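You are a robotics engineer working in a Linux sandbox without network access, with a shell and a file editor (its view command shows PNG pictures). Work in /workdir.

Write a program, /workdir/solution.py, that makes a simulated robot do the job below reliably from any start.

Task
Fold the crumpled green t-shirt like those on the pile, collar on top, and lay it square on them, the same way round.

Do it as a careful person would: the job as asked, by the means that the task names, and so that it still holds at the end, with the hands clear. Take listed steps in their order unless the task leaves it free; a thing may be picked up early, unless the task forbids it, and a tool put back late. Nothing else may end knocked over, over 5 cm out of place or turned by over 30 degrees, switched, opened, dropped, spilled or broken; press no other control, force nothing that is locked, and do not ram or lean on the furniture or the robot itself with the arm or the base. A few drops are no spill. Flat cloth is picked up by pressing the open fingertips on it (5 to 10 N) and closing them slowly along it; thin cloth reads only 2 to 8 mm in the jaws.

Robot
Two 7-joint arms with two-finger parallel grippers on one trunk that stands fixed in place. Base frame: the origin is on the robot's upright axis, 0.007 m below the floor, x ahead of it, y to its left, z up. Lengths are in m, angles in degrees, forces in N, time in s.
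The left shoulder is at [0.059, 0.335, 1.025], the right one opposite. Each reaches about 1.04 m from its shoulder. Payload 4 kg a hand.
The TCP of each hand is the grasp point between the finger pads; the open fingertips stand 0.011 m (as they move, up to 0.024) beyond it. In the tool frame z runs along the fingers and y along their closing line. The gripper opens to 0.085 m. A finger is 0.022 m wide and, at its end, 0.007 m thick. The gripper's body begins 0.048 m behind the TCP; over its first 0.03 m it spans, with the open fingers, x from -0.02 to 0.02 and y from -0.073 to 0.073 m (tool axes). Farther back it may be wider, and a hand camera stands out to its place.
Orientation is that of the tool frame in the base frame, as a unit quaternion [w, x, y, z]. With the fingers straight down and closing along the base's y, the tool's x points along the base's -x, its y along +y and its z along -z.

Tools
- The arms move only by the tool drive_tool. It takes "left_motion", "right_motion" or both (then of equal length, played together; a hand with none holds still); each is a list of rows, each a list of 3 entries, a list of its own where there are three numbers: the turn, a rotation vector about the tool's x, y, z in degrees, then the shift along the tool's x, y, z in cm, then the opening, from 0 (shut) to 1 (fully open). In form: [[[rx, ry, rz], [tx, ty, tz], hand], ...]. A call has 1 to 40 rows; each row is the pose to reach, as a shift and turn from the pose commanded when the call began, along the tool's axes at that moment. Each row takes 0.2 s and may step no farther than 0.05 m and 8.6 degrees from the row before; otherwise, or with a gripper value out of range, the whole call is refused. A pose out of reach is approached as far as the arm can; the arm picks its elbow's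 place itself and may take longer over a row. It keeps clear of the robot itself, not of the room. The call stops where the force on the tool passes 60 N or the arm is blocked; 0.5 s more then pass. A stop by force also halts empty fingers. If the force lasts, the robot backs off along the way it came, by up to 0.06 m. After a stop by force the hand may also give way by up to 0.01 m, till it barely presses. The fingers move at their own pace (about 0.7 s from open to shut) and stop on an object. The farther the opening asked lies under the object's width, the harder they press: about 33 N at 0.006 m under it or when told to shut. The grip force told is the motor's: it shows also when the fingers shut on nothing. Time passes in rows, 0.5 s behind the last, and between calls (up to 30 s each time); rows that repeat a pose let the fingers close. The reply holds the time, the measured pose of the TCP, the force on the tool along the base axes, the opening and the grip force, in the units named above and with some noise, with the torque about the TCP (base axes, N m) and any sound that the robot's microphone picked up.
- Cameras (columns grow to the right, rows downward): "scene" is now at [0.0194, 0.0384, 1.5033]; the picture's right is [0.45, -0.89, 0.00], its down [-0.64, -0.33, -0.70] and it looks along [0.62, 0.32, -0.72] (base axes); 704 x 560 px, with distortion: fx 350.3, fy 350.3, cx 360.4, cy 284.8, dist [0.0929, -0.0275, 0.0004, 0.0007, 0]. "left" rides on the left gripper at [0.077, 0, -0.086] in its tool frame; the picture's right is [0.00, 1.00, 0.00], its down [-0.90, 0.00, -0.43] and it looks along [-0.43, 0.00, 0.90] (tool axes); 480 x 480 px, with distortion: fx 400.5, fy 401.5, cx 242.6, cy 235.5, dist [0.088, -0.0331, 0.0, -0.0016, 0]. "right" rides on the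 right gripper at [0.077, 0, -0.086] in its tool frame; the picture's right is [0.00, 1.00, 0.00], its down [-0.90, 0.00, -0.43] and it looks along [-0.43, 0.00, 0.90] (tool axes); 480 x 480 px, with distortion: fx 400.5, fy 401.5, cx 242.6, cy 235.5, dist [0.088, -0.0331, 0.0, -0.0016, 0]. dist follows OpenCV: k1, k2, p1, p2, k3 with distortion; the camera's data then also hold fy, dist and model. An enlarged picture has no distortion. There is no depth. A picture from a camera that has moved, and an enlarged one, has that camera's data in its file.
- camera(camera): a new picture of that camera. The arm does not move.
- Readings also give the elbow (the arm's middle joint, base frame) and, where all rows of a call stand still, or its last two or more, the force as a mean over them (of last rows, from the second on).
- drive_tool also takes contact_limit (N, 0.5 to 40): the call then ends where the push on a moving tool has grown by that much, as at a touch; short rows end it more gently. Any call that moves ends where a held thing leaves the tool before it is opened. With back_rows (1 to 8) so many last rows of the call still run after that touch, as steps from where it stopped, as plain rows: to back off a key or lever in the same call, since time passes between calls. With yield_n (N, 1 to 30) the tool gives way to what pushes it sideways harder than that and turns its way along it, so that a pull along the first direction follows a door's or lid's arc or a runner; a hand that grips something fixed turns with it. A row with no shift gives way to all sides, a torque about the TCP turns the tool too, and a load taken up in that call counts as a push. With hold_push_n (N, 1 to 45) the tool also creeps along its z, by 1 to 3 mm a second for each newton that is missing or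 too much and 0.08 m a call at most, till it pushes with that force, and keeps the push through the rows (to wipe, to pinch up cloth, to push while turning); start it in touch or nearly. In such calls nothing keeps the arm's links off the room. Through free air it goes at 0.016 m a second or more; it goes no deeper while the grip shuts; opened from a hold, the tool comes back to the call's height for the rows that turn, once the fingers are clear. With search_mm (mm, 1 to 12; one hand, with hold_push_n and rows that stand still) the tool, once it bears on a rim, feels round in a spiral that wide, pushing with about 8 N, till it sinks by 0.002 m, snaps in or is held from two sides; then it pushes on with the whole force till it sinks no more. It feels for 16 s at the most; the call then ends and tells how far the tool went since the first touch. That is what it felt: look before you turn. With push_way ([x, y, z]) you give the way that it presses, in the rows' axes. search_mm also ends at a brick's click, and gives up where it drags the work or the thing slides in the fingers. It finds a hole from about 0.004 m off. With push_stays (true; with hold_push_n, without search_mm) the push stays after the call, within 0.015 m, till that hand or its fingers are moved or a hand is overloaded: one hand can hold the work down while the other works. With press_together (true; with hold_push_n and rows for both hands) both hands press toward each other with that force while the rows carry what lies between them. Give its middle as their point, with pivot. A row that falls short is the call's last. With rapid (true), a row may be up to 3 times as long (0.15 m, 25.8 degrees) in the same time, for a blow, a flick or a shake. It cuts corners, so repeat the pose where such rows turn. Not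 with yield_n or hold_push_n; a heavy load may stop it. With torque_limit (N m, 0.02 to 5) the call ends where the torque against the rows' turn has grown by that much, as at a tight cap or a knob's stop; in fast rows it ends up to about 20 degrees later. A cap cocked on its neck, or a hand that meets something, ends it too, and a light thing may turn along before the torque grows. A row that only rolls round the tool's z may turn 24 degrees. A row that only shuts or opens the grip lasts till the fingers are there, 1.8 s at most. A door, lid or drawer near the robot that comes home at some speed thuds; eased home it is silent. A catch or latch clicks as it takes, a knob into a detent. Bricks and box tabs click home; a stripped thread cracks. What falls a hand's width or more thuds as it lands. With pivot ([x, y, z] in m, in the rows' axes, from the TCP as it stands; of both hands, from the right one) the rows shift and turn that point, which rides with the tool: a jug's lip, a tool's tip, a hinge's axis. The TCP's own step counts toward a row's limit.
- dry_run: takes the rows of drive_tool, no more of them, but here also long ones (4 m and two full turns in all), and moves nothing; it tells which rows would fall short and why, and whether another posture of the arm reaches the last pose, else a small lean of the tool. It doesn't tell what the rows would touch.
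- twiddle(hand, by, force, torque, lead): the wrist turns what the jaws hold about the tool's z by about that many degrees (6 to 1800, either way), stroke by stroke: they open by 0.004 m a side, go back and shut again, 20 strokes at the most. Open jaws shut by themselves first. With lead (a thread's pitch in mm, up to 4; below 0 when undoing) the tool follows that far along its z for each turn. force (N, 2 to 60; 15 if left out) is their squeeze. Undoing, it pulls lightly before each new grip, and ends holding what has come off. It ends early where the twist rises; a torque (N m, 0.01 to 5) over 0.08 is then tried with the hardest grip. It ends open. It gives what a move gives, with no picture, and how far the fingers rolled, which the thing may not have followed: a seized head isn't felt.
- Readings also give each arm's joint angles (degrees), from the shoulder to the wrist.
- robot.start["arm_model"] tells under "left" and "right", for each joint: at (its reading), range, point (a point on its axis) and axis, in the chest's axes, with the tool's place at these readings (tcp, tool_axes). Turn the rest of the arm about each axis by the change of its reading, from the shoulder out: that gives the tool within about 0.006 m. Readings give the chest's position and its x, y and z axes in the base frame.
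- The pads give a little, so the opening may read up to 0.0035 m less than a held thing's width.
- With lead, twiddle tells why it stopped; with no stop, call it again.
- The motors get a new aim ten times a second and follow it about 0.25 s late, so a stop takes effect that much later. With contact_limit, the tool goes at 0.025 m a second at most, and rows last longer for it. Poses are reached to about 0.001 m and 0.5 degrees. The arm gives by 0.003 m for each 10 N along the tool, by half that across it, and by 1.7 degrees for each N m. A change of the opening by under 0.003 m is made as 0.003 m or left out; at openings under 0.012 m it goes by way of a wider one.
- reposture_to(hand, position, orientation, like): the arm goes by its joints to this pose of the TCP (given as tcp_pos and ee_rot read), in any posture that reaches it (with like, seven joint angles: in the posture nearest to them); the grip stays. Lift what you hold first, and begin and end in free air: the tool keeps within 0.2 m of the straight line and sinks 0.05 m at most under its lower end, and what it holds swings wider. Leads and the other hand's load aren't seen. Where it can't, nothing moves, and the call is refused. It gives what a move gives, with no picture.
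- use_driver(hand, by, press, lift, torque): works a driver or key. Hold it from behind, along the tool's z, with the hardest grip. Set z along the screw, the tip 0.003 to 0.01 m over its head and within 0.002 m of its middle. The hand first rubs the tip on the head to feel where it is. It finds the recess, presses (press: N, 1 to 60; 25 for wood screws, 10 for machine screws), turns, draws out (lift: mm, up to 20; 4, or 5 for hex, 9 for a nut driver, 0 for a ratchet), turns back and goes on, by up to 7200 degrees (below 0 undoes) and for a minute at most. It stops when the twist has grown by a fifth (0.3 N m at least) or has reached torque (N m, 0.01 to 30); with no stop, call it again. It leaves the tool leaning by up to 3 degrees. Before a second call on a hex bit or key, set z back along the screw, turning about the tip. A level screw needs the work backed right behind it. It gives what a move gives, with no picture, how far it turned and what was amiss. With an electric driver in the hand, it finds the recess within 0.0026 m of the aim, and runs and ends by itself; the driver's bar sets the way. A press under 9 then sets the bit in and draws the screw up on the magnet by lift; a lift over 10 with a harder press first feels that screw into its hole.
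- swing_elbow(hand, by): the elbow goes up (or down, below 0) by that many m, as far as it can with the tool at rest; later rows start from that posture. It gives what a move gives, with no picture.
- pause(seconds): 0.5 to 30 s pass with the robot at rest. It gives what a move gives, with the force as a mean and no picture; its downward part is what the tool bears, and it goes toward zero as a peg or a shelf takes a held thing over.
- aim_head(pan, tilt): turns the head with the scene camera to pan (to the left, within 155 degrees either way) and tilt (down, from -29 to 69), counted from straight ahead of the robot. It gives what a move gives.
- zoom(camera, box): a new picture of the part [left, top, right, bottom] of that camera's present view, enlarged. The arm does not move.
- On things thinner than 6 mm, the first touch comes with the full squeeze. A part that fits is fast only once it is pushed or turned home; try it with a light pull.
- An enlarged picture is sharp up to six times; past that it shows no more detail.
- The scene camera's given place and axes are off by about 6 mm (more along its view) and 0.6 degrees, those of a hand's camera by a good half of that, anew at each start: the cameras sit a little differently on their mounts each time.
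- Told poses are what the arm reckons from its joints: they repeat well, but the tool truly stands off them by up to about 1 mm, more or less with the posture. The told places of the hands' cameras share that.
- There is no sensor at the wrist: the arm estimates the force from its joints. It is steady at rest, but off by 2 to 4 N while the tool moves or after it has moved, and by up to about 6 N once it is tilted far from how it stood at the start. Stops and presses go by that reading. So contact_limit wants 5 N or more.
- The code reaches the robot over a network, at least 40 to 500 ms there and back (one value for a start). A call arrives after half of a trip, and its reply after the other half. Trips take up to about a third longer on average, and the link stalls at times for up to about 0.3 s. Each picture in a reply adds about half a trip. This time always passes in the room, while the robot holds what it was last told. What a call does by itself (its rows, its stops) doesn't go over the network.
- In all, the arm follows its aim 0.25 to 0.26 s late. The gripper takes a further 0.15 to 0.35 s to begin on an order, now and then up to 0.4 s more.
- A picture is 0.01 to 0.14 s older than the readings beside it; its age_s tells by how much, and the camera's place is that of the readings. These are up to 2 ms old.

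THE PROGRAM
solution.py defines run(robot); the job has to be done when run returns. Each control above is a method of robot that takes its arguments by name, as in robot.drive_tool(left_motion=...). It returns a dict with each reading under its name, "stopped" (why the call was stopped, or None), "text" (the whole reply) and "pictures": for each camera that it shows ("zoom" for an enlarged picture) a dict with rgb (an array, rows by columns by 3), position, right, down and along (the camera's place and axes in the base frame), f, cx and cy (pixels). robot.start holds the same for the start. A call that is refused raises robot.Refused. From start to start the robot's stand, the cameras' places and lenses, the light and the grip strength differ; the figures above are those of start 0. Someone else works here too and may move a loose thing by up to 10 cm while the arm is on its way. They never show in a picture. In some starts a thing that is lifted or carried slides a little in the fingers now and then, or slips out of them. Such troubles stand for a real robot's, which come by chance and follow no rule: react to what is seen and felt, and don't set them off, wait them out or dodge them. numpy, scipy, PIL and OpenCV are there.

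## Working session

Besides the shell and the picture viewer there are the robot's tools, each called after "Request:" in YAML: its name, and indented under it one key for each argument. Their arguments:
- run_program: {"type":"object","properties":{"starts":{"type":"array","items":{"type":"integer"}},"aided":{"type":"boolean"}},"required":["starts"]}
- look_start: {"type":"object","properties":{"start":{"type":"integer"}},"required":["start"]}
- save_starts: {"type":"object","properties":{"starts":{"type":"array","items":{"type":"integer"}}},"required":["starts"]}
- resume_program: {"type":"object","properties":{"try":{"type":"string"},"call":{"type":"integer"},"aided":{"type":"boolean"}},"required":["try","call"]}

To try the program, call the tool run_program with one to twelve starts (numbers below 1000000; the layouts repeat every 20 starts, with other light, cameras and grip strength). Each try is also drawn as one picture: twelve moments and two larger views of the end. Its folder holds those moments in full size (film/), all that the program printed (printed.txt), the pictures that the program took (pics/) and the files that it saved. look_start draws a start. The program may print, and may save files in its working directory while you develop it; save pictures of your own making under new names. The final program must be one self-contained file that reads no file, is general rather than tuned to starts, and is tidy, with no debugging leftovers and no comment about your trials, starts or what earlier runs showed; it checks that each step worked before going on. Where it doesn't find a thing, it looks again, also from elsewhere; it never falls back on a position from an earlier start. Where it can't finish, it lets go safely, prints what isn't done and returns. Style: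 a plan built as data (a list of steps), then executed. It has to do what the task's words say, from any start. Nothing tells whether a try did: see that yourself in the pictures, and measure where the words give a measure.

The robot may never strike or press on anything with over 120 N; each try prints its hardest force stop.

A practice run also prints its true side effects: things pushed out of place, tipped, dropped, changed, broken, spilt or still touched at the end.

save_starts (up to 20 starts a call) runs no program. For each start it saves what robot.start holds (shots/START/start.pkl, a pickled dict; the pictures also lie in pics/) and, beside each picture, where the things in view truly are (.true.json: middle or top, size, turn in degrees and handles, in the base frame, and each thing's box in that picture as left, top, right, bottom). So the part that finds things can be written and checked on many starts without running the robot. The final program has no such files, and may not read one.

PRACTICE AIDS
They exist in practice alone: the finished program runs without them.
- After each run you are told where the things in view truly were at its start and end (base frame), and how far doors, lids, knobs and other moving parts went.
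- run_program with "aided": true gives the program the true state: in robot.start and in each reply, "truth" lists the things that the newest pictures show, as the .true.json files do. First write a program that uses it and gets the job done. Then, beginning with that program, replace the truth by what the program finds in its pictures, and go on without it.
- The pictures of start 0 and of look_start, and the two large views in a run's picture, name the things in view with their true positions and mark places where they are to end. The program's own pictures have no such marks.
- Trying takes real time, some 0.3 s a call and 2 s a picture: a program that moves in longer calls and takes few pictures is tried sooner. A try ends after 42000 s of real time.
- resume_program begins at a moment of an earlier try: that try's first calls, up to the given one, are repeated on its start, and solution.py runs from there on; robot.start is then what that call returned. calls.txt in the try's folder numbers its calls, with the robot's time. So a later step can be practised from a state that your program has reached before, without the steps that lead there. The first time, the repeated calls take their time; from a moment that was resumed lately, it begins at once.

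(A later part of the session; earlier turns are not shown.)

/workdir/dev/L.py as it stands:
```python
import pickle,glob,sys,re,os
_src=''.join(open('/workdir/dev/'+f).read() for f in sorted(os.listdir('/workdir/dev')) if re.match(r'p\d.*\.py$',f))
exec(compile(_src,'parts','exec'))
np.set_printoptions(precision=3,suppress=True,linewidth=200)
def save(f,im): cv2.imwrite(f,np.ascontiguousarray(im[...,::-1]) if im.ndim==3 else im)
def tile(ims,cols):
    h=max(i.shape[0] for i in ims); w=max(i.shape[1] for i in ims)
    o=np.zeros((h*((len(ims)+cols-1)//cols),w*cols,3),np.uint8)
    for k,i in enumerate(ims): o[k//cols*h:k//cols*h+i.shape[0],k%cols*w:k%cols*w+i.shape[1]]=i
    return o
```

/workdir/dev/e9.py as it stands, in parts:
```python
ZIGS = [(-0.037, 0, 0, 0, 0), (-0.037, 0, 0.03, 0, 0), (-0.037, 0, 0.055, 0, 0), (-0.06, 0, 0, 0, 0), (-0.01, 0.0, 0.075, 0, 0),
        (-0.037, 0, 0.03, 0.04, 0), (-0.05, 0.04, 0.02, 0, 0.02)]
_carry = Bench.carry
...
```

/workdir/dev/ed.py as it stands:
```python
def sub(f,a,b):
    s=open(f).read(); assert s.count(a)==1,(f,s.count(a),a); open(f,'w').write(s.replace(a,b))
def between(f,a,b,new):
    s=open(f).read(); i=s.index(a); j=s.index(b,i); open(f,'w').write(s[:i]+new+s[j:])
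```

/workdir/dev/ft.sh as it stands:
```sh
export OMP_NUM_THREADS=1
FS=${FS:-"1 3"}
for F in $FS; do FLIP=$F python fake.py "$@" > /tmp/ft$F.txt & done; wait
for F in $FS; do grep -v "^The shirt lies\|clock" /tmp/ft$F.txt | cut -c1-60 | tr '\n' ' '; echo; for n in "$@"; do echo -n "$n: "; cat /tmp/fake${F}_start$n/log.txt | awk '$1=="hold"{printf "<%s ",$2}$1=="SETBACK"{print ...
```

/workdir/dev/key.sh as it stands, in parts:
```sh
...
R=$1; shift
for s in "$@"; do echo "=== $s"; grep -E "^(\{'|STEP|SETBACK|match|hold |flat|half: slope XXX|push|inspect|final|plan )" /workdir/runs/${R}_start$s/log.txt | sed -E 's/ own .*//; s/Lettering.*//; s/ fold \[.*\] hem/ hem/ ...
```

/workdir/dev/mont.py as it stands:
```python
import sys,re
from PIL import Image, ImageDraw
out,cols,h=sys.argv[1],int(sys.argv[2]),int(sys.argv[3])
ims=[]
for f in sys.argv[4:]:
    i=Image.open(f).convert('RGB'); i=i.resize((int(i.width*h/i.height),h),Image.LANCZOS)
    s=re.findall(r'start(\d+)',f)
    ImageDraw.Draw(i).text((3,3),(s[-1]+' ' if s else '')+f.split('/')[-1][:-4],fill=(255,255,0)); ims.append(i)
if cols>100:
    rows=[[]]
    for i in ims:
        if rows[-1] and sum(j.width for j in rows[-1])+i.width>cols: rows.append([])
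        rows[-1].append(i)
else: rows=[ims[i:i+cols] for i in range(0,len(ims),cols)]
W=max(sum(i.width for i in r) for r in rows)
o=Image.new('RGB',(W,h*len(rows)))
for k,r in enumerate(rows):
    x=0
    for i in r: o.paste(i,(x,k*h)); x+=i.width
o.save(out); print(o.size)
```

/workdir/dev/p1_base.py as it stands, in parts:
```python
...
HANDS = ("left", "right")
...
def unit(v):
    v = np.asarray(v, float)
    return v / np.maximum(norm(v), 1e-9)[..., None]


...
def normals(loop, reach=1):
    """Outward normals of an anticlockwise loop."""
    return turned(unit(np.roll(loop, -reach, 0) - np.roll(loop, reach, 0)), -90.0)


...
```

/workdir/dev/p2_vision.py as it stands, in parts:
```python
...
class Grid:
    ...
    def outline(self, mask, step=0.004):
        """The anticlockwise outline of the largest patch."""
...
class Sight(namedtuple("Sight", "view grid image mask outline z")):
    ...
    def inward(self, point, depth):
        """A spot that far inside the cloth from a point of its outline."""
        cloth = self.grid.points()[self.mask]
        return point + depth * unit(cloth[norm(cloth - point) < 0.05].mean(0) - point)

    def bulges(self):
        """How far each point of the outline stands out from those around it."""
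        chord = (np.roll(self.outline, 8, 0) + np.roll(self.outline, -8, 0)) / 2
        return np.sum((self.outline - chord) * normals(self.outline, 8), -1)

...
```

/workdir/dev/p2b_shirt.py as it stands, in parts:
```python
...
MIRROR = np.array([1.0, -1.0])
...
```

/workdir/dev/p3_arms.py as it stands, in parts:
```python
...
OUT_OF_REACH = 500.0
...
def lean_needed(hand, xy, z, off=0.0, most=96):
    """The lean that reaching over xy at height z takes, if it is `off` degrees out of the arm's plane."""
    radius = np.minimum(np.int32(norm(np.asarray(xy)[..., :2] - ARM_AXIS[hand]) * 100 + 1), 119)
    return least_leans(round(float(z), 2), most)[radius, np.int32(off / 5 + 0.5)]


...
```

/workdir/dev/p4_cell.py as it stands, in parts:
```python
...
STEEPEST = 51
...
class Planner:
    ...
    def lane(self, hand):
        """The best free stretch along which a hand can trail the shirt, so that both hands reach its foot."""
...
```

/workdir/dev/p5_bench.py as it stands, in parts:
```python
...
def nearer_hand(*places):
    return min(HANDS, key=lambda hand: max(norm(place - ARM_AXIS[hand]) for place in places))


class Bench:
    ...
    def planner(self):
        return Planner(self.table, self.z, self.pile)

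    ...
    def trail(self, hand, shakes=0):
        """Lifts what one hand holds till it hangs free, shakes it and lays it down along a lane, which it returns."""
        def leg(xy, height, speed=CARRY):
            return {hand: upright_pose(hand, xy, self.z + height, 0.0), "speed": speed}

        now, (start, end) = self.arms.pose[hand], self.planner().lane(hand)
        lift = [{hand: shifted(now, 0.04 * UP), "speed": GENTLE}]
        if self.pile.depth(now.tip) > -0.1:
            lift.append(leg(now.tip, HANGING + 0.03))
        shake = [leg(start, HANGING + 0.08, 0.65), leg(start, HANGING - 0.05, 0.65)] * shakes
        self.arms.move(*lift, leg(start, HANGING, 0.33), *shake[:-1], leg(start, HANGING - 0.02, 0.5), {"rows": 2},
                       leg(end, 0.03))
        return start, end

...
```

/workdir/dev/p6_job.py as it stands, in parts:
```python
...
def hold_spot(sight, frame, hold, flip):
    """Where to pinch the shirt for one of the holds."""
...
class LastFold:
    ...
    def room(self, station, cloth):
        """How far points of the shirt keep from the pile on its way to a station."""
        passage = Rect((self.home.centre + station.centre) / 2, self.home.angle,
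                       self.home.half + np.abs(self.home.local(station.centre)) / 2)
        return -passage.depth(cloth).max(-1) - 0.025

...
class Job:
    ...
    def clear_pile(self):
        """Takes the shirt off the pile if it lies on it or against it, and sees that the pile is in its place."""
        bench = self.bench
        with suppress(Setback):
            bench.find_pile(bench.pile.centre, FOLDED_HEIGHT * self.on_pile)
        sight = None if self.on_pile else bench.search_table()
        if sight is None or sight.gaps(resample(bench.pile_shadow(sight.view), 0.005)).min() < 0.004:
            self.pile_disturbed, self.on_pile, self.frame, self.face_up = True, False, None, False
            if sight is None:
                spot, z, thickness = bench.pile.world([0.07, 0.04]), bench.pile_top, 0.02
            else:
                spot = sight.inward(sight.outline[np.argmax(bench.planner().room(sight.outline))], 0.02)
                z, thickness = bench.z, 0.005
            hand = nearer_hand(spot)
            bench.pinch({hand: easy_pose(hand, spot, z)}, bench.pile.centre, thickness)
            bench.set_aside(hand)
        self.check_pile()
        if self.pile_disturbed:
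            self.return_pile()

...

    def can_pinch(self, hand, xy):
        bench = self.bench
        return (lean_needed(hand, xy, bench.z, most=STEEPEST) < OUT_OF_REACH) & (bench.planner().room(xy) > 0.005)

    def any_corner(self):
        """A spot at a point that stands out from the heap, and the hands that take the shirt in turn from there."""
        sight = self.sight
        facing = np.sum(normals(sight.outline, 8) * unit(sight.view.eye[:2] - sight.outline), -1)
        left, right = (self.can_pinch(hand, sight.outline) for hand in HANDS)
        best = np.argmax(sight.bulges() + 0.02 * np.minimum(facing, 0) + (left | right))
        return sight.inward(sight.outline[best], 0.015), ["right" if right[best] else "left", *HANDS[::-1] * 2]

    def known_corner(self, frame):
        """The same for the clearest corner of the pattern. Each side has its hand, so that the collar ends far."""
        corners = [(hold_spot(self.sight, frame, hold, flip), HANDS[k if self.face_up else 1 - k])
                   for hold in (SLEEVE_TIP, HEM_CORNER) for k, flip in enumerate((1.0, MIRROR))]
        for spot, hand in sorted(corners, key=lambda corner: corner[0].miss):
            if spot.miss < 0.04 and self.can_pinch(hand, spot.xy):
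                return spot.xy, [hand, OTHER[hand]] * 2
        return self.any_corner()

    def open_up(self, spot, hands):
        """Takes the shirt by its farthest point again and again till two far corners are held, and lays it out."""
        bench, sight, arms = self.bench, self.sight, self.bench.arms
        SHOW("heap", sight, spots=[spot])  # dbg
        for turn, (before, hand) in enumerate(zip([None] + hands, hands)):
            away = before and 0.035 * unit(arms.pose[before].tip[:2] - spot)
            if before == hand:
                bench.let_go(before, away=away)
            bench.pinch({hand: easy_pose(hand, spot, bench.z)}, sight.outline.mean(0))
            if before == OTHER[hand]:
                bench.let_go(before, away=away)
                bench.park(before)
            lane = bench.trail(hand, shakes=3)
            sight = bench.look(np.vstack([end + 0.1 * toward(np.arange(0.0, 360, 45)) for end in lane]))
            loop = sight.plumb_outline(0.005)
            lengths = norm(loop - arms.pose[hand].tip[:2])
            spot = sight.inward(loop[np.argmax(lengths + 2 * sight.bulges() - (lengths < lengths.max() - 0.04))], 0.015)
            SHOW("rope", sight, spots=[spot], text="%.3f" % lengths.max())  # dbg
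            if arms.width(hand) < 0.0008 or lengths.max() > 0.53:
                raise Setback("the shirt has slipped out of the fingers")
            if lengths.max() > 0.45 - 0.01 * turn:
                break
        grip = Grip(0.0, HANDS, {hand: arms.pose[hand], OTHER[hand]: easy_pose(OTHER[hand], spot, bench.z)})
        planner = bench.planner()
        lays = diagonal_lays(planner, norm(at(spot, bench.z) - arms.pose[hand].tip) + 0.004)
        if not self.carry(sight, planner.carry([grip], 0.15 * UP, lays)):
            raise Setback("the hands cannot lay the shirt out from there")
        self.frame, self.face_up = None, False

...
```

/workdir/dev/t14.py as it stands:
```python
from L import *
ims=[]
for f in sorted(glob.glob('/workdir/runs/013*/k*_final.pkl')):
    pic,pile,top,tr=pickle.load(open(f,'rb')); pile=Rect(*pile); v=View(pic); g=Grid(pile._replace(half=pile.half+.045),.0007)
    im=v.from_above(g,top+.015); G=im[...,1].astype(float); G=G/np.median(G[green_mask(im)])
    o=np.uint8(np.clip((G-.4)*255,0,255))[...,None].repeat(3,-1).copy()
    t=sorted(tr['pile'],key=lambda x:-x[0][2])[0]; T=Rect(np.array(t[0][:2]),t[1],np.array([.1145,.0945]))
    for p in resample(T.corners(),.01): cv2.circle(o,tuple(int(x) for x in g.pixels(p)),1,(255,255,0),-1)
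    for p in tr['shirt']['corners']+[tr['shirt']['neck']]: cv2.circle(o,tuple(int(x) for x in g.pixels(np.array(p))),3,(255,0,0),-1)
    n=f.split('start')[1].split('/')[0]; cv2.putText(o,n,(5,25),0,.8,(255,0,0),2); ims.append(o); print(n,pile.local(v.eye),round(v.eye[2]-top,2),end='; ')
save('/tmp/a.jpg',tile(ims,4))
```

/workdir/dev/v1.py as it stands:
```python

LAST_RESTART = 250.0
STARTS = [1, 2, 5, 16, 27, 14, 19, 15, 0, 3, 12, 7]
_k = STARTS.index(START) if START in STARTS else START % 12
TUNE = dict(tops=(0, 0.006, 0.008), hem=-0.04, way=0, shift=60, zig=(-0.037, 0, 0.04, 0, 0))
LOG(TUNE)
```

```bash
cd /workdir/dev; python - <<'E'
from ed import *
sub('p5_bench.py','now, (start, end) = self.arms.pose[hand], self.planner().lane(hand)','now, (_, start, end) = self.arms.pose[hand], self.planner().lane(hand)')
sub('p6_job.py','''            hand = nearer_hand(spot)
''','''            hand = min(HANDS, key=lambda hand: bench.planner().lane(hand).cost + lean_needed(hand, spot, z))
''')
between('p6_job.py','    def can_pinch(self','    def open_up','''    def can_pinch(self, hand, xy):
        bench = self.bench
        return (lean_needed(hand, xy, bench.z, most=STEEPEST) < OUT_OF_REACH) & (bench.planner().room(xy) > 0.005)

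    def trailing_hands(self):
        """The hands that have a good lane on this table, the right one first."""
        costs = {hand: self.bench.planner().lane(hand).cost for hand in HANDS[::-1]}
        return [hand for hand, cost in costs.items() if cost < min(costs.values()) + 50]

    def any_corner(self):
        """A spot at a point that stands out from the heap, and the hands that take the shirt in turn from there."""
        sight, hands = self.sight, self.trailing_hands()
        facing = np.sum(normals(sight.outline, 8) * unit(sight.view.eye[:2] - sight.outline), -1)
        able = np.array([self.can_pinch(hand, sight.outline) for hand in hands])
        best = np.argmax(sight.bulges() + 0.02 * np.minimum(facing, 0) + able.any(0))
        return sight.inward(sight.outline[best], 0.015), [hands[np.argmax(able[:, best])], *(hands * 4)[:4]]

    def known_corner(self, frame):
        """The same for the clearest corner of the pattern. Each side has its hand, so that the collar ends far."""
        hands = self.trailing_hands()
        corners = [(hold_spot(self.sight, frame, hold, flip), HANDS[k if self.face_up else 1 - k])
                   for hold in (SLEEVE_TIP, HEM_CORNER) for k, flip in enumerate((1.0, MIRROR))]
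        for spot, hand in sorted(corners, key=lambda corner: corner[0].miss):
            if spot.miss < 0.04 and hand in hands and self.can_pinch(hand, spot.xy):
                return spot.xy, (hands * 5)[hands.index(hand):][:4]
        return self.any_corner()

''')
sub('e9.py','0.03, 0.04, 0)','0.02, 0.025, 0)')
E
sh b.sh v1.py e9.py; rm -rf /tmp/fake*; FS="0 1" sh ft.sh 27 0 3 12 1;  FS="2 3" sh ft.sh 27 0 3 12; grep -h "impossible\|zig.*arms" /tmp/fake*_start*/log.txt | sort | uniq -c; grep -l Traceback /tmp/fake*/log.txt
```

```text
27: #0 c113 sk8 g0 T0 t0 @-32 | <top #0 c134 sk-16 g24 T40 t0 @-56 | #0 c207 sk40 g32 T25 t3 @-0 | @2 | LF c85 g34 sw2 T25 s1 -0.373] 
0: #0 c105 sk0 g0 T0 t0 @-48 | <top #0 c118 sk-24 g18 T40 t0 @-72 | #0 c213 sk48 g22 T25 t3 @0 | @2 | LF c93 g34 sw1 T25 s1 -0.224] push 0 lean short 0.152 push 0 lean short 0.034 
3: #0 c113 sk-8 g0 T0 t0 @-59 | <top #0 c122 sk-24 g12 T40 t0 @-75 | #0 c229 sk40 g27 T25 t3 @-11 | @2 | LF c107 g34 sw12 T25 s1 -0.323] push 0 lean short 0.051 
12: #0 c122 sk-8 g0 T0 t0 @-59 | <top #0 c133 sk-16 g15 T40 t0 @-67 | #0 c242 sk48 g34 T25 t2 @-3 | @2 | LF c97 g32 sw4 T25 s1 -0.273] push 0 lean short 0.101 
1: #0 c44 sk0 g0 T0 t0 @2 | <top #0 c57 sk0 g3 T40 t0 @2 | #0 c150 sk-32 g15 T25 t2 @-30 | @2 | LF c109 g34 sw31 T25 s-1 0.026] push 0 lean short 0.401 

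27: #0 c113 sk8 g0 T0 t0 @-32 | <top #0 c119 sk-16 g12 T40 t0 @-56 | #0 c207 sk40 g32 T25 t3 @-0 | @2 | LF c85 g34 sw2 T25 s1 -0.373] 
0: #0 c105 sk0 g0 T0 t0 @-48 | <top #0 c106 sk-24 g9 T40 t0 @-72 | #0 c213 sk48 g22 T25 t3 @0 | @2 | LF c93 g34 sw1 T25 s1 -0.224] push 0 lean short 0.152 push 0 lean short 0.034 
3: #0 c113 sk-8 g0 T0 t0 @-59 | <top #0 c123 sk-24 g15 T40 t0 @-75 | #0 c229 sk40 g27 T25 t3 @-11 | @2 | LF c107 g34 sw12 T25 s1 -0.323] push 0 lean short 0.051 
12: #0 c122 sk-8 g0 T0 t0 @-59 | <top #0 c132 sk-16 g15 T40 t0 @-67 | #0 c242 sk48 g34 T25 t2 @-3 | @2 | LF c97 g32 sw4 T25 s1 -0.273] push 0 lean short 0.101 
1: #0 c44 sk0 g0 T0 t0 @2 | <top #0 c57 sk0 g3 T40 t0 @2 | #0 c150 sk-32 g15 T25 t2 @-30 | @2 | LF c109 g34 sw31 T25 s-1 0.026] push 0 lean short 0.401 

27: #0 c113 sk8 g0 T0 t0 @-32 | <top t5 <side t1 #0 c113 sk8 g0 T0 t0 @-32 | <top #0 c134 sk-16 g24 T40 t0 @-56 | #0 c207 sk40 g32 T25 t4 @-0 | @2 | LF c85 g34 sw2 T25 s1 -0.373] 
0: #0 c105 sk0 g0 T0 t0 @-48 | <top t5 <side #19 c328 sk-8 g51 T0 t0 @-129 | #0 c277 sk48 g82 T25 t3 @0 | @2 | LF c93 g34 sw1 T25 s1 -0.224] push 0 lean short 0.152 push 0 lean short 0.034 
3: #0 c113 sk-8 g0 T0 t0 @-59 | <top t3 <side t0 #0 c113 sk-8 g0 T0 t0 @-59 | <top #0 c122 sk-24 g12 T40 t0 @-75 | #0 c229 sk40 g27 T25 t3 @-11 | @2 | LF c107 g34 sw12 T25 s1 -0.323] push 0 lean short 0.051 
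12: #0 c122 sk-8 g0 T0 t0 @-59 | <top t3 <side t0 #0 c122 sk-8 g0 T0 t0 @-59 | <top #0 c133 sk-16 g15 T40 t0 @-67 | #0 c242 sk48 g34 T25 t2 @-3 | @2 | LF c97 g32 sw4 T25 s1 -0.273] push 0 lean short 0.101 

27: #0 c113 sk8 g0 T0 t0 @-32 | <top t0 <side t1 #0 c113 sk8 g0 T0 t0 @-32 | <top #0 c119 sk-16 g12 T40 t0 @-56 | #0 c207 sk40 g32 T25 t4 @-0 | @2 | LF c85 g34 sw2 T25 s1 -0.373] 
0: #0 c105 sk0 g0 T0 t0 @-48 | <top t0 <side t1 #0 c105 sk0 g0 T0 t0 @-48 | <top #0 c106 sk-24 g9 T40 t0 @-72 | #0 c213 sk48 g22 T25 t3 @0 | @2 | LF c93 g34 sw1 T25 s1 -0.224] push 0 lean short 0.152 push 0 lean short 0.034 
3: #0 c113 sk-8 g0 T0 t0 @-59 | <top t1 <side #0 c360 sk-48 g15 T0 t0 @-25 | #0 c321 sk40 g121 T25 t3 @-11 | @2 | LF c107 g34 sw12 T25 s1 -0.323] push 0 lean short 0.051 
12: #0 c122 sk-8 g0 T0 t0 @-59 | <top t1 <side #0 c398 sk-48 g18 T0 t0 @-26 | #0 c327 sk48 g122 T25 t2 @-3 | @2 | LF c97 g32 sw4 T25 s1 -0.273] push 0 lean short 0.101 
      4 zig (-0.01, 0.0, 0.075, 0, 0) impossible
      4 zig (-0.037, 0, 0.02, 0.025, 0) impossible
      4 zig (-0.037, 0, 0.055, 0, 0) impossible
```

Request:
run_program:
  starts: [1,2,5,16,27,14,19,15,0,3,12,7]
  aided: true

```text
start 1: the program ran to its end; ended at 489 s after 172 calls; force stops 0; side effects: none; picture: runs/015_start1/film.png
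truly, at the start (base frame, m): green t-shirt middle [0.694, -0.329, 0.768], its own corners (two of the hem, then the upper outer ends) [[0.66, -0.316, 0.74], [0.672, -0.258, 0.74], [0.651, -0.295, 0.762], [0.729, -0.33, 0.74]], the middle of its top edge [0.73, -0.267, 0.741], 21% lying open
truly, at the end (base frame, m): green t-shirt middle [0.642, -0.717, 0.79], its own corners (two of the hem, then the upper outer ends) [[0.747, -0.693, 0.782], [0.758, -0.749, 0.782], [0.672, -0.689, 0.781], [0.658, -0.747, 0.787]], the middle of its top edge [0.745, -0.711, 0.788], 30% lying open
inspect [0.007 0.004 0.004 0.017] [-0.018  0.   ] 8
The shirt lies folded on the pile.

start 2: the program ran to its end; ended at 406 s after 135 calls; force stops 0; side effects: none; picture: runs/015_start2/film.png
truly, at the start (base frame, m): green t-shirt middle [0.687, -0.322, 0.76], its own corners (two of the hem, then the upper outer ends) [[0.652, -0.309, 0.732], [0.664, -0.251, 0.732], [0.644, -0.288, 0.753], [0.721, -0.322, 0.732]], the middle of its top edge [0.723, -0.259, 0.733], 21% lying open
truly, at the end (base frame, m): green t-shirt middle [0.632, -0.7, 0.782], its own corners (two of the hem, then the upper outer ends) [[0.709, -0.706, 0.773], [0.697, -0.75, 0.781], [0.659, -0.655, 0.782], [0.661, -0.754, 0.773]], the middle of its top edge [0.753, -0.704, 0.773], 29% lying open
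inspect [ 0.003 -0.002  0.01   0.004] [-0.001  0.001] 2
The shirt lies folded on the pile.

start 5: the program ran to its end; ended at 502 s after 160 calls; force stops 0; side effects: none; picture: runs/015_start5/film.png
truly, at the start (base frame, m): green t-shirt middle [0.711, -0.272, 0.763], its own corners (two of the hem, then the upper outer ends) [[0.676, -0.261, 0.734], [0.685, -0.203, 0.735], [0.667, -0.24, 0.756], [0.746, -0.272, 0.735]], the middle of its top edge [0.744, -0.208, 0.736], 21% lying open
truly, at the end (base frame, m): green t-shirt middle [0.672, -0.648, 0.785], its own corners (two of the hem, then the upper outer ends) [[0.798, -0.62, 0.775], [0.765, -0.665, 0.776], [0.681, -0.605, 0.785], [0.697, -0.684, 0.776]], the middle of its top edge [0.777, -0.657, 0.784], 29% lying open
inspect [ 0.012  0.011 -0.003  0.003] [-0.009  0.003] -4
The shirt lies folded on the pile.

start 16: the program ran to its end; ended at 440 s after 159 calls; force stops 0; side effects: none; picture: runs/015_start16/film.png
truly, at the start (base frame, m): green t-shirt middle [0.744, 0.254, 0.773], its own corners (two of the hem, then the upper outer ends) [[0.71, 0.24, 0.745], [0.68, 0.291, 0.745], [0.69, 0.25, 0.767], [0.77, 0.276, 0.745]], the middle of its top edge [0.729, 0.324, 0.746], 21% lying open
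truly, at the end (base frame, m): green t-shirt middle [0.977, -0.062, 0.796], its own corners (two of the hem, then the upper outer ends) [[1.034, 0.014, 0.787], [1.048, -0.036, 0.791], [1.008, -0.003, 0.786], [1.021, -0.072, 0.801]], the middle of its top edge [1.052, 0.025, 0.788], 30% lying open; egg rest middle [0.051, 0.864, 0.749], turned -50.0 degrees
inspect [0.01  0.004 0.01  0.014] [0.008 0.003] 8
The shirt lies folded on the pile.

start 27: the program ran to its end; ended at 329 s after 124 calls; force stops 0; side effects: none; picture: runs/015_start27/film.png
truly, at the start (base frame, m): green t-shirt middle [0.611, 0.391, 0.769], its own corners (two of the hem, then the upper outer ends) [[0.577, 0.377, 0.741], [0.547, 0.428, 0.741], [0.557, 0.387, 0.762], [0.637, 0.413, 0.741]], the middle of its top edge [0.596, 0.461, 0.742], 21% lying open
truly, at the end (base frame, m): green t-shirt middle [0.706, 0.361, 0.753], its own corners (two of the hem, then the upper outer ends) [[0.805, 0.517, 0.745], [0.804, 0.474, 0.741], [0.682, 0.261, 0.747], [0.573, 0.318, 0.742]], the middle of its top edge [0.696, 0.198, 0.747], 37% lying open
Trying again, since the pile cannot be made out.
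Stopped, since dev time cap. Not done: spread the shirt face up; fold its lower half under; slide the pile to where both hands reach; fold the sides under and lay it on the pile; have it lie neat and square on the pile; push the pile back to its place.

start 14: the program ran to its end; ended at 488 s after 164 calls; force stops 0; side effects: none; picture: runs/015_start14/film.png
truly, at the start (base frame, m): green t-shirt middle [0.707, -0.069, 0.779], its own corners (two of the hem, then the upper outer ends) [[0.672, -0.058, 0.751], [0.681, 0.001, 0.751], [0.663, -0.037, 0.772], [0.742, -0.068, 0.751]], the middle of its top edge [0.74, -0.005, 0.752], 21% lying open; folded green t-shirt middle [0.692, -0.442, 0.781], turned -88.0 degrees; folded green t-shirt middle [0.702, -0.45, 0.759], turned -91.0 degrees
truly, at the end (base frame, m): green t-shirt middle [0.672, -0.442, 0.804], its own corners (two of the hem, then the upper outer ends) [[0.711, -0.472, 0.798], [0.752, -0.464, 0.795], [0.699, -0.405, 0.809], [0.73, -0.473, 0.794]], the middle of its top edge [0.795, -0.444, 0.792], 30% lying open; pepper packet middle [0.085, -0.809, 0.805], turned -1.0 degrees; salt packet middle [0.08, -0.806, 0.801], turned 3.0 degrees; salt packet middle [0.086, -0.813, 0.793], turned 2.0 degrees; packet caddy middle [0.081, -0.81, 0.799], turned 0.0 degrees
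inspect [0.009 0.008 0.015 0.005] [0.009 0.004] -3
The shirt lies folded on the pile.

start 19: the program ran to its end; ended at 403 s after 149 calls; force stops 0; side effects: none; picture: runs/015_start19/film.png
truly, at the start (base frame, m): green t-shirt middle [0.759, 0.028, 0.778], its own corners (two of the hem, then the upper outer ends) [[0.723, 0.036, 0.75], [0.728, 0.095, 0.75], [0.712, 0.056, 0.771], [0.793, 0.03, 0.75]], the middle of its top edge [0.787, 0.094, 0.751], 21% lying open
truly, at the end (base frame, m): green t-shirt middle [0.751, -0.358, 0.803], its own corners (two of the hem, then the upper outer ends) [[0.777, -0.401, 0.791], [0.808, -0.408, 0.797], [0.768, -0.329, 0.814], [0.783, -0.37, 0.791]], the middle of its top edge [0.881, -0.343, 0.792], 31% lying open; pepper packet middle [0.19, -0.754, 0.804], turned 3.0 degrees; salt packet middle [0.184, -0.751, 0.8], turned 7.0 degrees; pepper packet middle [0.184, -0.759, 0.796], turned 7.0 degrees; packet caddy middle [0.185, -0.755, 0.798], turned 4.0 degrees; salt packet middle [0.19, -0.758, 0.792], turned 6.0 degrees; croissant middle [0.336, -0.929, 0.802]
inspect [0.005 0.008 0.016 0.01 ] [-0.004  0.002] -4
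The shirt lies folded on the pile.

start 15: the program ran to its end; ended at 303 s after 108 calls; force stops 0; side effects: none; picture: runs/015_start15/film.png
truly, at the start (base frame, m): green t-shirt middle [0.844, -0.001, 0.765], its own corners (two of the hem, then the upper outer ends) [[0.809, 0.008, 0.737], [0.814, 0.067, 0.737], [0.798, 0.028, 0.759], [0.879, 0.002, 0.737]], the middle of its top edge [0.873, 0.065, 0.738], 21% lying open
truly, at the end (base frame, m): green t-shirt middle [0.767, 0.182, 0.743], its own corners (two of the hem, then the upper outer ends) [[0.849, 0.334, 0.737], [0.828, 0.03, 0.737], [0.784, 0.007, 0.737], [0.801, 0.382, 0.737]], the middle of its top edge [0.894, 0.18, 0.737], 54% lying open; pepper packet middle [0.271, -0.779, 0.791], turned 2.0 degrees; salt packet middle [0.265, -0.776, 0.787], turned 7.0 degrees; pepper packet middle [0.265, -0.784, 0.783], turned 7.0 degrees; packet caddy middle [0.267, -0.78, 0.786], turned 4.0 degrees
Trying again, since the fingers get too little cloth.
Stopped, since the hands cannot take the shirt to the pile from where it lies. Not done: slide the pile to where both hands reach; fold the sides under and lay it on the pile; have it lie neat and square on the pile; push the pile back to its place.

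start 0: the program ran to its end; ended at 471 s after 166 calls; force stops 0; side effects: none; picture: runs/015_start0/film.png
truly, at the start (base frame, m): green t-shirt middle [0.694, 0.309, 0.777], its own corners (two of the hem, then the upper outer ends) [[0.662, 0.291, 0.749], [0.626, 0.337, 0.749], [0.641, 0.298, 0.77], [0.717, 0.335, 0.749]], the middle of its top edge [0.67, 0.377, 0.75], 21% lying open
truly, at the end (base frame, m): green t-shirt middle [0.943, 0.025, 0.802], its own corners (two of the hem, then the upper outer ends) [[0.992, 0.112, 0.791], [0.978, 0.076, 0.794], [0.949, 0.086, 0.791], [0.99, 0.014, 0.807]], the middle of its top edge [1.018, 0.116, 0.793], 29% lying open; juice bottle middle [0.031, 0.833, 0.795], turned -42.0 degrees
inspect [0.011 0.003 0.012 0.01 ] [0.01  0.001] 4
The shirt lies folded on the pile.

start 3: the program ran to its end; ended at 449 s after 153 calls; force stops 0; side effects: none; picture: runs/015_start3/film.png
truly, at the start (base frame, m): green t-shirt middle [0.668, 0.363, 0.776], its own corners (two of the hem, then the upper outer ends) [[0.637, 0.343, 0.747], [0.598, 0.387, 0.748], [0.615, 0.349, 0.769], [0.689, 0.39, 0.747]], the middle of its top edge [0.64, 0.429, 0.748], 21% lying open
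truly, at the end (base frame, m): green t-shirt middle [0.936, 0.101, 0.798], its own corners (two of the hem, then the upper outer ends) [[0.962, 0.205, 0.792], [0.988, 0.145, 0.79], [0.937, 0.142, 0.792], [0.972, 0.097, 0.798]], the middle of its top edge [1.003, 0.196, 0.789], 31% lying open; juice bottle middle [-0.023, 0.851, 0.794], turned -39.0 degrees
inspect [0.012 0.011 0.001 0.021] [0.012 0.006] 2
The shirt lies folded on the pile.

start 12: the program ran to its end; ended at 452 s after 158 calls; force stops 0; side effects: none; picture: runs/015_start12/film.png
truly, at the start (base frame, m): green t-shirt middle [0.673, 0.373, 0.774], its own corners (two of the hem, then the upper outer ends) [[0.642, 0.354, 0.746], [0.603, 0.398, 0.746], [0.62, 0.36, 0.767], [0.695, 0.4, 0.746]], the middle of its top edge [0.645, 0.44, 0.747], 21% lying open
truly, at the end (base frame, m): green t-shirt middle [0.949, 0.096, 0.796], its own corners (two of the hem, then the upper outer ends) [[1.004, 0.176, 0.787], [0.979, 0.129, 0.791], [0.961, 0.141, 0.787], [0.997, 0.105, 0.799]], the middle of its top edge [1.005, 0.207, 0.788], 32% lying open; juice bottle middle [-0.019, 0.859, 0.792], turned -39.0 degrees
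Trying again, since the hands cannot lay the shirt out from there.
inspect [0.007 0.004 0.023 0.024] [-0.002  0.008] 11
The shirt lies folded on the pile.

start 7: the program ran to its end; ended at 435 s after 149 calls; force stops 0; side effects: ts pile was pushed out of place; picture: runs/015_start7/film.png
truly, at the start (base frame, m): green t-shirt middle [0.804, 0.162, 0.762], its own corners (two of the hem, then the upper outer ends) [[0.77, 0.148, 0.734], [0.74, 0.199, 0.734], [0.75, 0.158, 0.755], [0.831, 0.184, 0.734]], the middle of its top edge [0.789, 0.232, 0.735], 21% lying open
truly, at the end (base frame, m): green t-shirt middle [0.864, -0.04, 0.785], its own corners (two of the hem, then the upper outer ends) [[0.794, -0.069, 0.782], [0.781, -0.006, 0.775], [0.908, 0.005, 0.781], [0.925, -0.05, 0.796]], the middle of its top edge [0.976, 0.045, 0.794], 31% lying open; juice bottle middle [0.214, 0.767, 0.78], turned -50.0 degrees
inspect [ 0.017  0.011  0.037 -0.005] [-0.002  0.004] 6
Stopped, since the pile cannot be made out. Not done: push the pile back to its place.
```

```bash
cd /workdir/dev; for s in 1 2 5 16 14 19 0 3 12 7; do echo "== $s"; grep -E "^(zig|before pat|after pat)" ../runs/015_start$s/log.txt | sed -E 's/nearC|nearW|farC|farW//g; s/\[ +/[/g; s/ +/ /g; s/, /,/g; s/0\.0+/./g; s/^zig //' ; done; sed -i 's#runs/013\*#runs/'"'"'+sys.argv[1]+'"'"'*#; s/tile(ims,4)/tile(ims,5)/' t14.py; python t14.py 015 >/dev/null;  python mont.py /tmp/b.jpg 5 280 ../runs/015_start*/d*_side.jpg
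```

```text
== 1
(-.37,0,0,0,0) [98 95] [-115 83] [125 -71] [-88 -74] neck [89 -1] h 46 w [.5,.43]
(-.37,0,.3,0,0) [99 92] [-116 83] [121 -79] [-104 -71] neck [93 1] h 34 w [.47,.43]
(-.37,0,.55,0,0) the arms would be in each other's way
(-.6,0,0,0,0) [100 91] [-116 84] [118 -100] [-99 -88] neck [95 2] h 38 w [.43,.4]
(-.1,.,.75,0,0) the arms would be in each other's way
(-.37,0,.2,.25,0) [99 89] [-115 80] [119 -82] [-107 -72] neck [92 1] h 33 w [.4,.4]
(-.5,.4,.2,0,.2) the arms would be in each other's way
(-.37,0,.4,0,0) [98 81] [-115 79] [118 -97] [-101 -105] neck [91 -1] h 33 w [.36,.4]
before pat [95 82] [-117 76] [118 -97] [-101 -106] neck [91 -1] h 31
after pat [95 82] [-117 76] [118 -98] [-100 -107] neck [91 -1] h 31
after pat [95 82] [-118 77] [118 -98] [-100 -107] neck [91 -1] h 29
== 2
(-.37,0,.3,0,0) [94 85] [-105 79] [101 -79] [-108 -68] neck [110 -4] h 32 w [.56,.36]
(-.37,0,.55,0,0) [95 84] [-106 79] [94 -95] [-105 -86] neck [111 -3] h 34 w [.56,.36]
(-.6,0,0,0,0) [95 83] [-105 78] [90 -109] [-113 -94] neck [111 -4] h 31 w [.56,.36]
(-.1,.,.75,0,0) [95 82] [-106 78] [99 -88] [-113 -79] neck [112 -3] h 37 w [.52,.32]
(-.37,0,.2,.25,0) [95 84] [-106 78] [99 -89] [-107 -89] neck [111 -3] h 37 w [.48,.32]
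(-.5,.4,.2,0,.2) [94 85] [-105 78] [100 -89] [-114 -83] neck [112 -2] h 32 w [.48,.32]
(-.37,0,0,0,0) impossible
(-.37,0,.4,0,0) [95 85] [-105 77] [93 -97] [-112 -86] neck [112 -3] h 32 w [.48,.32]
before pat [95 86] [-101 91] [93 -97] [-112 -86] neck [112 -4] h 31
after pat [95 86] [-102 91] [98 -94] [-110 -88] neck [112 -5] h 28
after pat [95 86] [-103 91] [98 -94] [-110 -88] neck [112 -5] h 28
== 5
(-.37,0,.55,0,0) impossible
(-.6,0,0,0,0) [94 85] [-113 78] [114 -99] [-92 -111] neck [94 4] h 29 w [.59,.45]
(-.1,.,.75,0,0) [94 86] [-111 78] [118 -79] [-102 -85] neck [94 3] h 32 w [.59,.45]
(-.37,0,.2,.25,0) [94 87] [-113 75] [121 -80] [-100 -92] neck [94 2] h 31 w [.59,.39]
(-.5,.4,.2,0,.2) [94 86] [-109 78] [120 -82] [-99 -91] neck [95 4] h 29 w [.59,.39]
(-.37,0,0,0,0) [94 87] [-110 79] [122 -80] [-98 -95] neck [96 5] h 29 w [.53,.36]
(-.37,0,.3,0,0) [94 87] [-110 80] [119 -87] [-98 -93] neck [96 6] h 30 w [.53,.36]
(-.37,0,.4,0,0) [95 86] [-109 80] [117 -87] [-99 -93] neck [96 5] h 30 w [.53,.36]
before pat [93 88] [-105 91] [117 -87] [-99 -95] neck [96 4] h 29
after pat [93 88] [-105 90] [117 -87] [-99 -95] neck [96 4] h 28
after pat [93 89] [-106 90] [116 -88] [-99 -95] neck [96 4] h 28
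== 16
(-.6,0,0,0,0) [103 81] [-109 79] [107 -110] [-102 -80] neck [109 0] h 30 w [.48,.52]
(-.1,.,.75,0,0) [103 80] [-110 78] [105 -100] [-101 -77] neck [109 1] h 32 w [.44,.48]
(-.37,0,.2,.25,0) [103 81] [-109 78] [103 -107] [-101 -77] neck [111 1] h 31 w [.44,.48]
(-.5,.4,.2,0,.2) [101 80] [-109 76] [109 -98] [-98 -77] neck [110 2] h 31 w [.4,.44]
(-.37,0,0,0,0) [103 78] [-108 77] [103 -109] [-104 -66] neck [110 0] h 33 w [.4,.44]
(-.37,0,.3,0,0) [103 78] [-110 74] [106 -98] [-95 -83] neck [108 1] h 35 w [.36,.4]
(-.37,0,.55,0,0) [103 77] [-108 74] [102 -115] [-94 -103] neck [111 1] h 29 w [.36,.4]
(-.37,0,.4,0,0) [102 75] [-110 72] [102 -110] [-99 -83] neck [109 1] h 36 w [.36,.4]
before pat [87 95] [-110 74] [101 -111] [-99 -84] neck [109 0] h 35
after pat [87 94] [-111 72] [102 -111] [-92 -93] neck [109 -1] h 33
after pat [87 95] [-110 73] [102 -111] [-92 -93] neck [108 0] h 32
== 14
(-.37,0,.2,.25,0) [102 74] [-107 75] [110 -71] [-94 -60] neck [110 1] h 43 w [.45,.48]
(-.5,.4,.2,0,.2) [101 74] [-109 74] [104 -90] [-96 -70] neck [112 0] h 37 w [.38,.48]
(-.37,0,0,0,0) [102 74] [-109 74] [108 -78] [-99 -58] neck [109 0] h 41 w [.38,.48]
(-.37,0,.3,0,0) [101 75] [-108 74] [110 -86] [-92 -66] neck [111 0] h 38 w [.38,.45]
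(-.37,0,.55,0,0) [123 54] [-108 73] [102 -96] [-104 -64] neck [114 0] h 39 w [.35,.45]
(-.6,0,0,0,0) [123 51] [-110 70] [105 -104] [-115 -60] neck [113 -3] h 43 w [.35,.45]
(-.1,.,.75,0,0) [123 53] [-110 71] [107 -91] [-97 -54] neck [112 -1] h 43 w [.35,.45]
(-.37,0,.4,0,0) [123 52] [-110 71] [105 -99] [-118 -56] neck [112 -1] h 42 w [.32,.38]
before pat [97 84] [-98 90] [105 -99] [-118 -57] neck [112 -2] h 42
after pat [90 85] [-109 76] [103 -103] [-118 -66] neck [111 -6] h 38
after pat [90 87] [-102 83] [103 -103] [-118 -65] neck [111 -6] h 38
== 19
(-.5,.4,.2,0,.2) [79 80] [-113 79] [98 -84] [-105 -82] neck [112 -10] h 39 w [.48,.36]
(-.37,0,0,0,0) [78 80] [-114 77] [100 -82] [-78 -92] neck [115 -8] h 44 w [.44,.36]
(-.37,0,.3,0,0) [86 73] [-114 76] [90 -91] [-78 -90] neck [116 -7] h 43 w [.4,.36]
(-.37,0,.55,0,0) impossible
(-.6,0,0,0,0) [87 72] [-114 76] [93 -98] [-78 -104] neck [115 -10] h 43 w [.4,.36]
(-.1,.,.75,0,0) [86 75] [-114 76] [101 -78] [-105 -73] neck [111 -7] h 43 w [.36,.36]
(-.37,0,.2,.25,0) [85 72] [-115 75] [103 -64] [-123 -56] neck [111 -8] h 47 w [.36,.32]
(-.37,0,.4,0,0) [85 73] [-115 76] [108 -85] [-127 -52] neck [113 -6] h 43 w [.36,.32]
before pat [81 87] [-109 86] [108 -87] [-126 -53] neck [114 -4] h 42
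after pat [79 85] [-105 88] [107 -89] [-116 -65] neck [116 -3] h 40
after pat [80 85] [-106 88] [107 -88] [-116 -65] neck [117 -3] h 39
== 0
(-.37,0,.3,0,0) [104 75] [-110 80] [98 -91] [-110 -63] neck [101 5] h 46 w [.43,.43]
(-.37,0,.55,0,0) [107 73] [-110 80] [100 -98] [-112 -65] neck [106 9] h 41 w [.43,.43]
(-.6,0,0,0,0) [94 85] [-110 79] [102 -91] [-73 -112] neck [108 13] h 42 w [.43,.43]
(-.1,.,.75,0,0) [105 73] [-110 80] [98 -92] [-107 -59] neck [105 10] h 50 w [.43,.4]
(-.37,0,.2,.25,0) [95 85] [-110 80] [99 -93] [-96 -71] neck [104 8] h 43 w [.4,.4]
(-.5,.4,.2,0,.2) [95 85] [-110 80] [100 -91] [-104 -86] neck [105 9] h 42 w [.4,.4]
(-.37,0,0,0,0) [104 73] [-109 79] [100 -88] [-106 -56] neck [104 8] h 45 w [.4,.36]
(-.37,0,.4,0,0) [95 83] [-109 79] [98 -100] [-108 -62] neck [106 7] h 46 w [.4,.36]
before pat [92 95] [-98 89] [98 -102] [-108 -64] neck [105 6] h 46
after pat [92 91] [-97 89] [97 -104] [-104 -68] neck [105 2] h 38
after pat [91 93] [-98 89] [97 -104] [-105 -67] neck [106 2] h 38
== 3
(-.37,0,.55,0,0) [94 86] [-105 79] [102 -97] [-103 -104] neck [108 0] h 33 w [.48,.35]
(-.6,0,0,0,0) [93 86] [-105 79] [97 -106] [-88 -119] neck [109 0] h 33 w [.48,.35]
(-.1,.,.75,0,0) [93 86] [-104 79] [101 -103] [-71 -92] neck [110 0] h 47 w [.48,.35]
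(-.37,0,.2,.25,0) [93 86] [-104 79] [103 -98] [-73 -113] neck [109 -2] h 39 w [.44,.33]
(-.5,.4,.2,0,.2) [94 87] [-105 79] [100 -104] [-89 -105] neck [109 0] h 41 w [.44,.33]
(-.37,0,0,0,0) [94 87] [-104 79] [106 -95] [-78 -100] neck [109 1] h 42 w [.44,.33]
(-.37,0,.3,0,0) [94 87] [-104 79] [102 -106] [-73 -108] neck [109 0] h 42 w [.44,.33]
(-.37,0,.4,0,0) [94 87] [-107 77] [105 -101] [-80 -118] neck [110 1] h 36 w [.44,.33]
before pat [93 94] [-104 81] [105 -102] [-78 -119] neck [110 1] h 35
after pat [93 94] [-104 81] [105 -102] [-78 -119] neck [110 0] h 33
after pat [93 96] [-105 82] [105 -102] [-78 -119] neck [111 0] h 32
== 12
(-.6,0,0,0,0) [99 78] [-107 82] [73 -135] [-107 -101] neck [104 6] h 31 w [.43,.32]
(-.1,.,.75,0,0) [98 78] [-106 81] [92 -101] [-110 -81] neck [101 12] h 43 w [.43,.32]
(-.37,0,.2,.25,0) [99 76] [-110 78] [94 -99] [-93 -101] neck [102 14] h 45 w [.41,.29]
(-.5,.4,.2,0,.2) [98 76] [-110 78] [89 -102] [-98 -104] neck [102 16] h 44 w [.41,.29]
(-.37,0,0,0,0) [99 76] [-110 78] [94 -96] [-87 -106] neck [102 14] h 45 w [.41,.29]
(-.37,0,.3,0,0) [100 74] [-110 77] [95 -104] [-93 -108] neck [104 17] h 37 w [.41,.29]
(-.37,0,.55,0,0) [99 75] [-111 75] [91 -113] [-98 -114] neck [103 18] h 37 w [.41,.29]
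(-.37,0,.4,0,0) [98 74] [-110 74] [93 -105] [-96 -115] neck [102 17] h 31 w [.35,.29]
before pat [99 77] [-106 85] [94 -106] [-101 -111] neck [104 16] h 32
after pat [98 77] [-107 83] [94 -107] [-93 -115] neck [104 16] h 31
after pat [76 101] [-107 83] [94 -107] [-93 -115] neck [104 17] h 31
== 7
(-.1,.,.75,0,0) [106 80] [-111 75] [105 -85] [-101 -86] neck [101 -4] h 32 w [.68,.28]
(-.37,0,.2,.25,0) [106 77] [-111 75] [103 -96] [-89 -86] neck [106 2] h 43 w [.68,.28]
(-.5,.4,.2,0,.2) [106 76] [-111 77] [102 -96] [-91 -91] neck [106 0] h 40 w [.64,.28]
(-.37,0,0,0,0) [107 65] [-111 75] [102 -71] [-67 -94] neck [104 -4] h 55 w [.64,.28]
(-.37,0,.3,0,0) [103 68] [-111 75] [101 -88] [-81 -89] neck [107 -2] h 50 w [.56,.28]
(-.37,0,.55,0,0) [84 84] [-110 74] [104 -94] [-101 -79] neck [109 0] h 47 w [.36,.24]
(-.6,0,0,0,0) [84 84] [-116 85] [108 -57] [-163 -33] neck [108 -1] h 56 w [.36,.24]
(-.37,0,.4,0,0) [86 79] [-119 91] [108 -64] [-156 -48] neck [111 -1] h 51 w [.36,.24]
before pat [80 86] [-118 93] [107 -66] [-158 -46] neck [111 -5] h 51
after pat [82 81] [-119 92] [108 -68] [-158 -47] neck [112 -11] h 47
after pat [79 83] [-118 93] [106 -68] [-158 -47] neck [112 -8] h 48
(1750, 560)
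```

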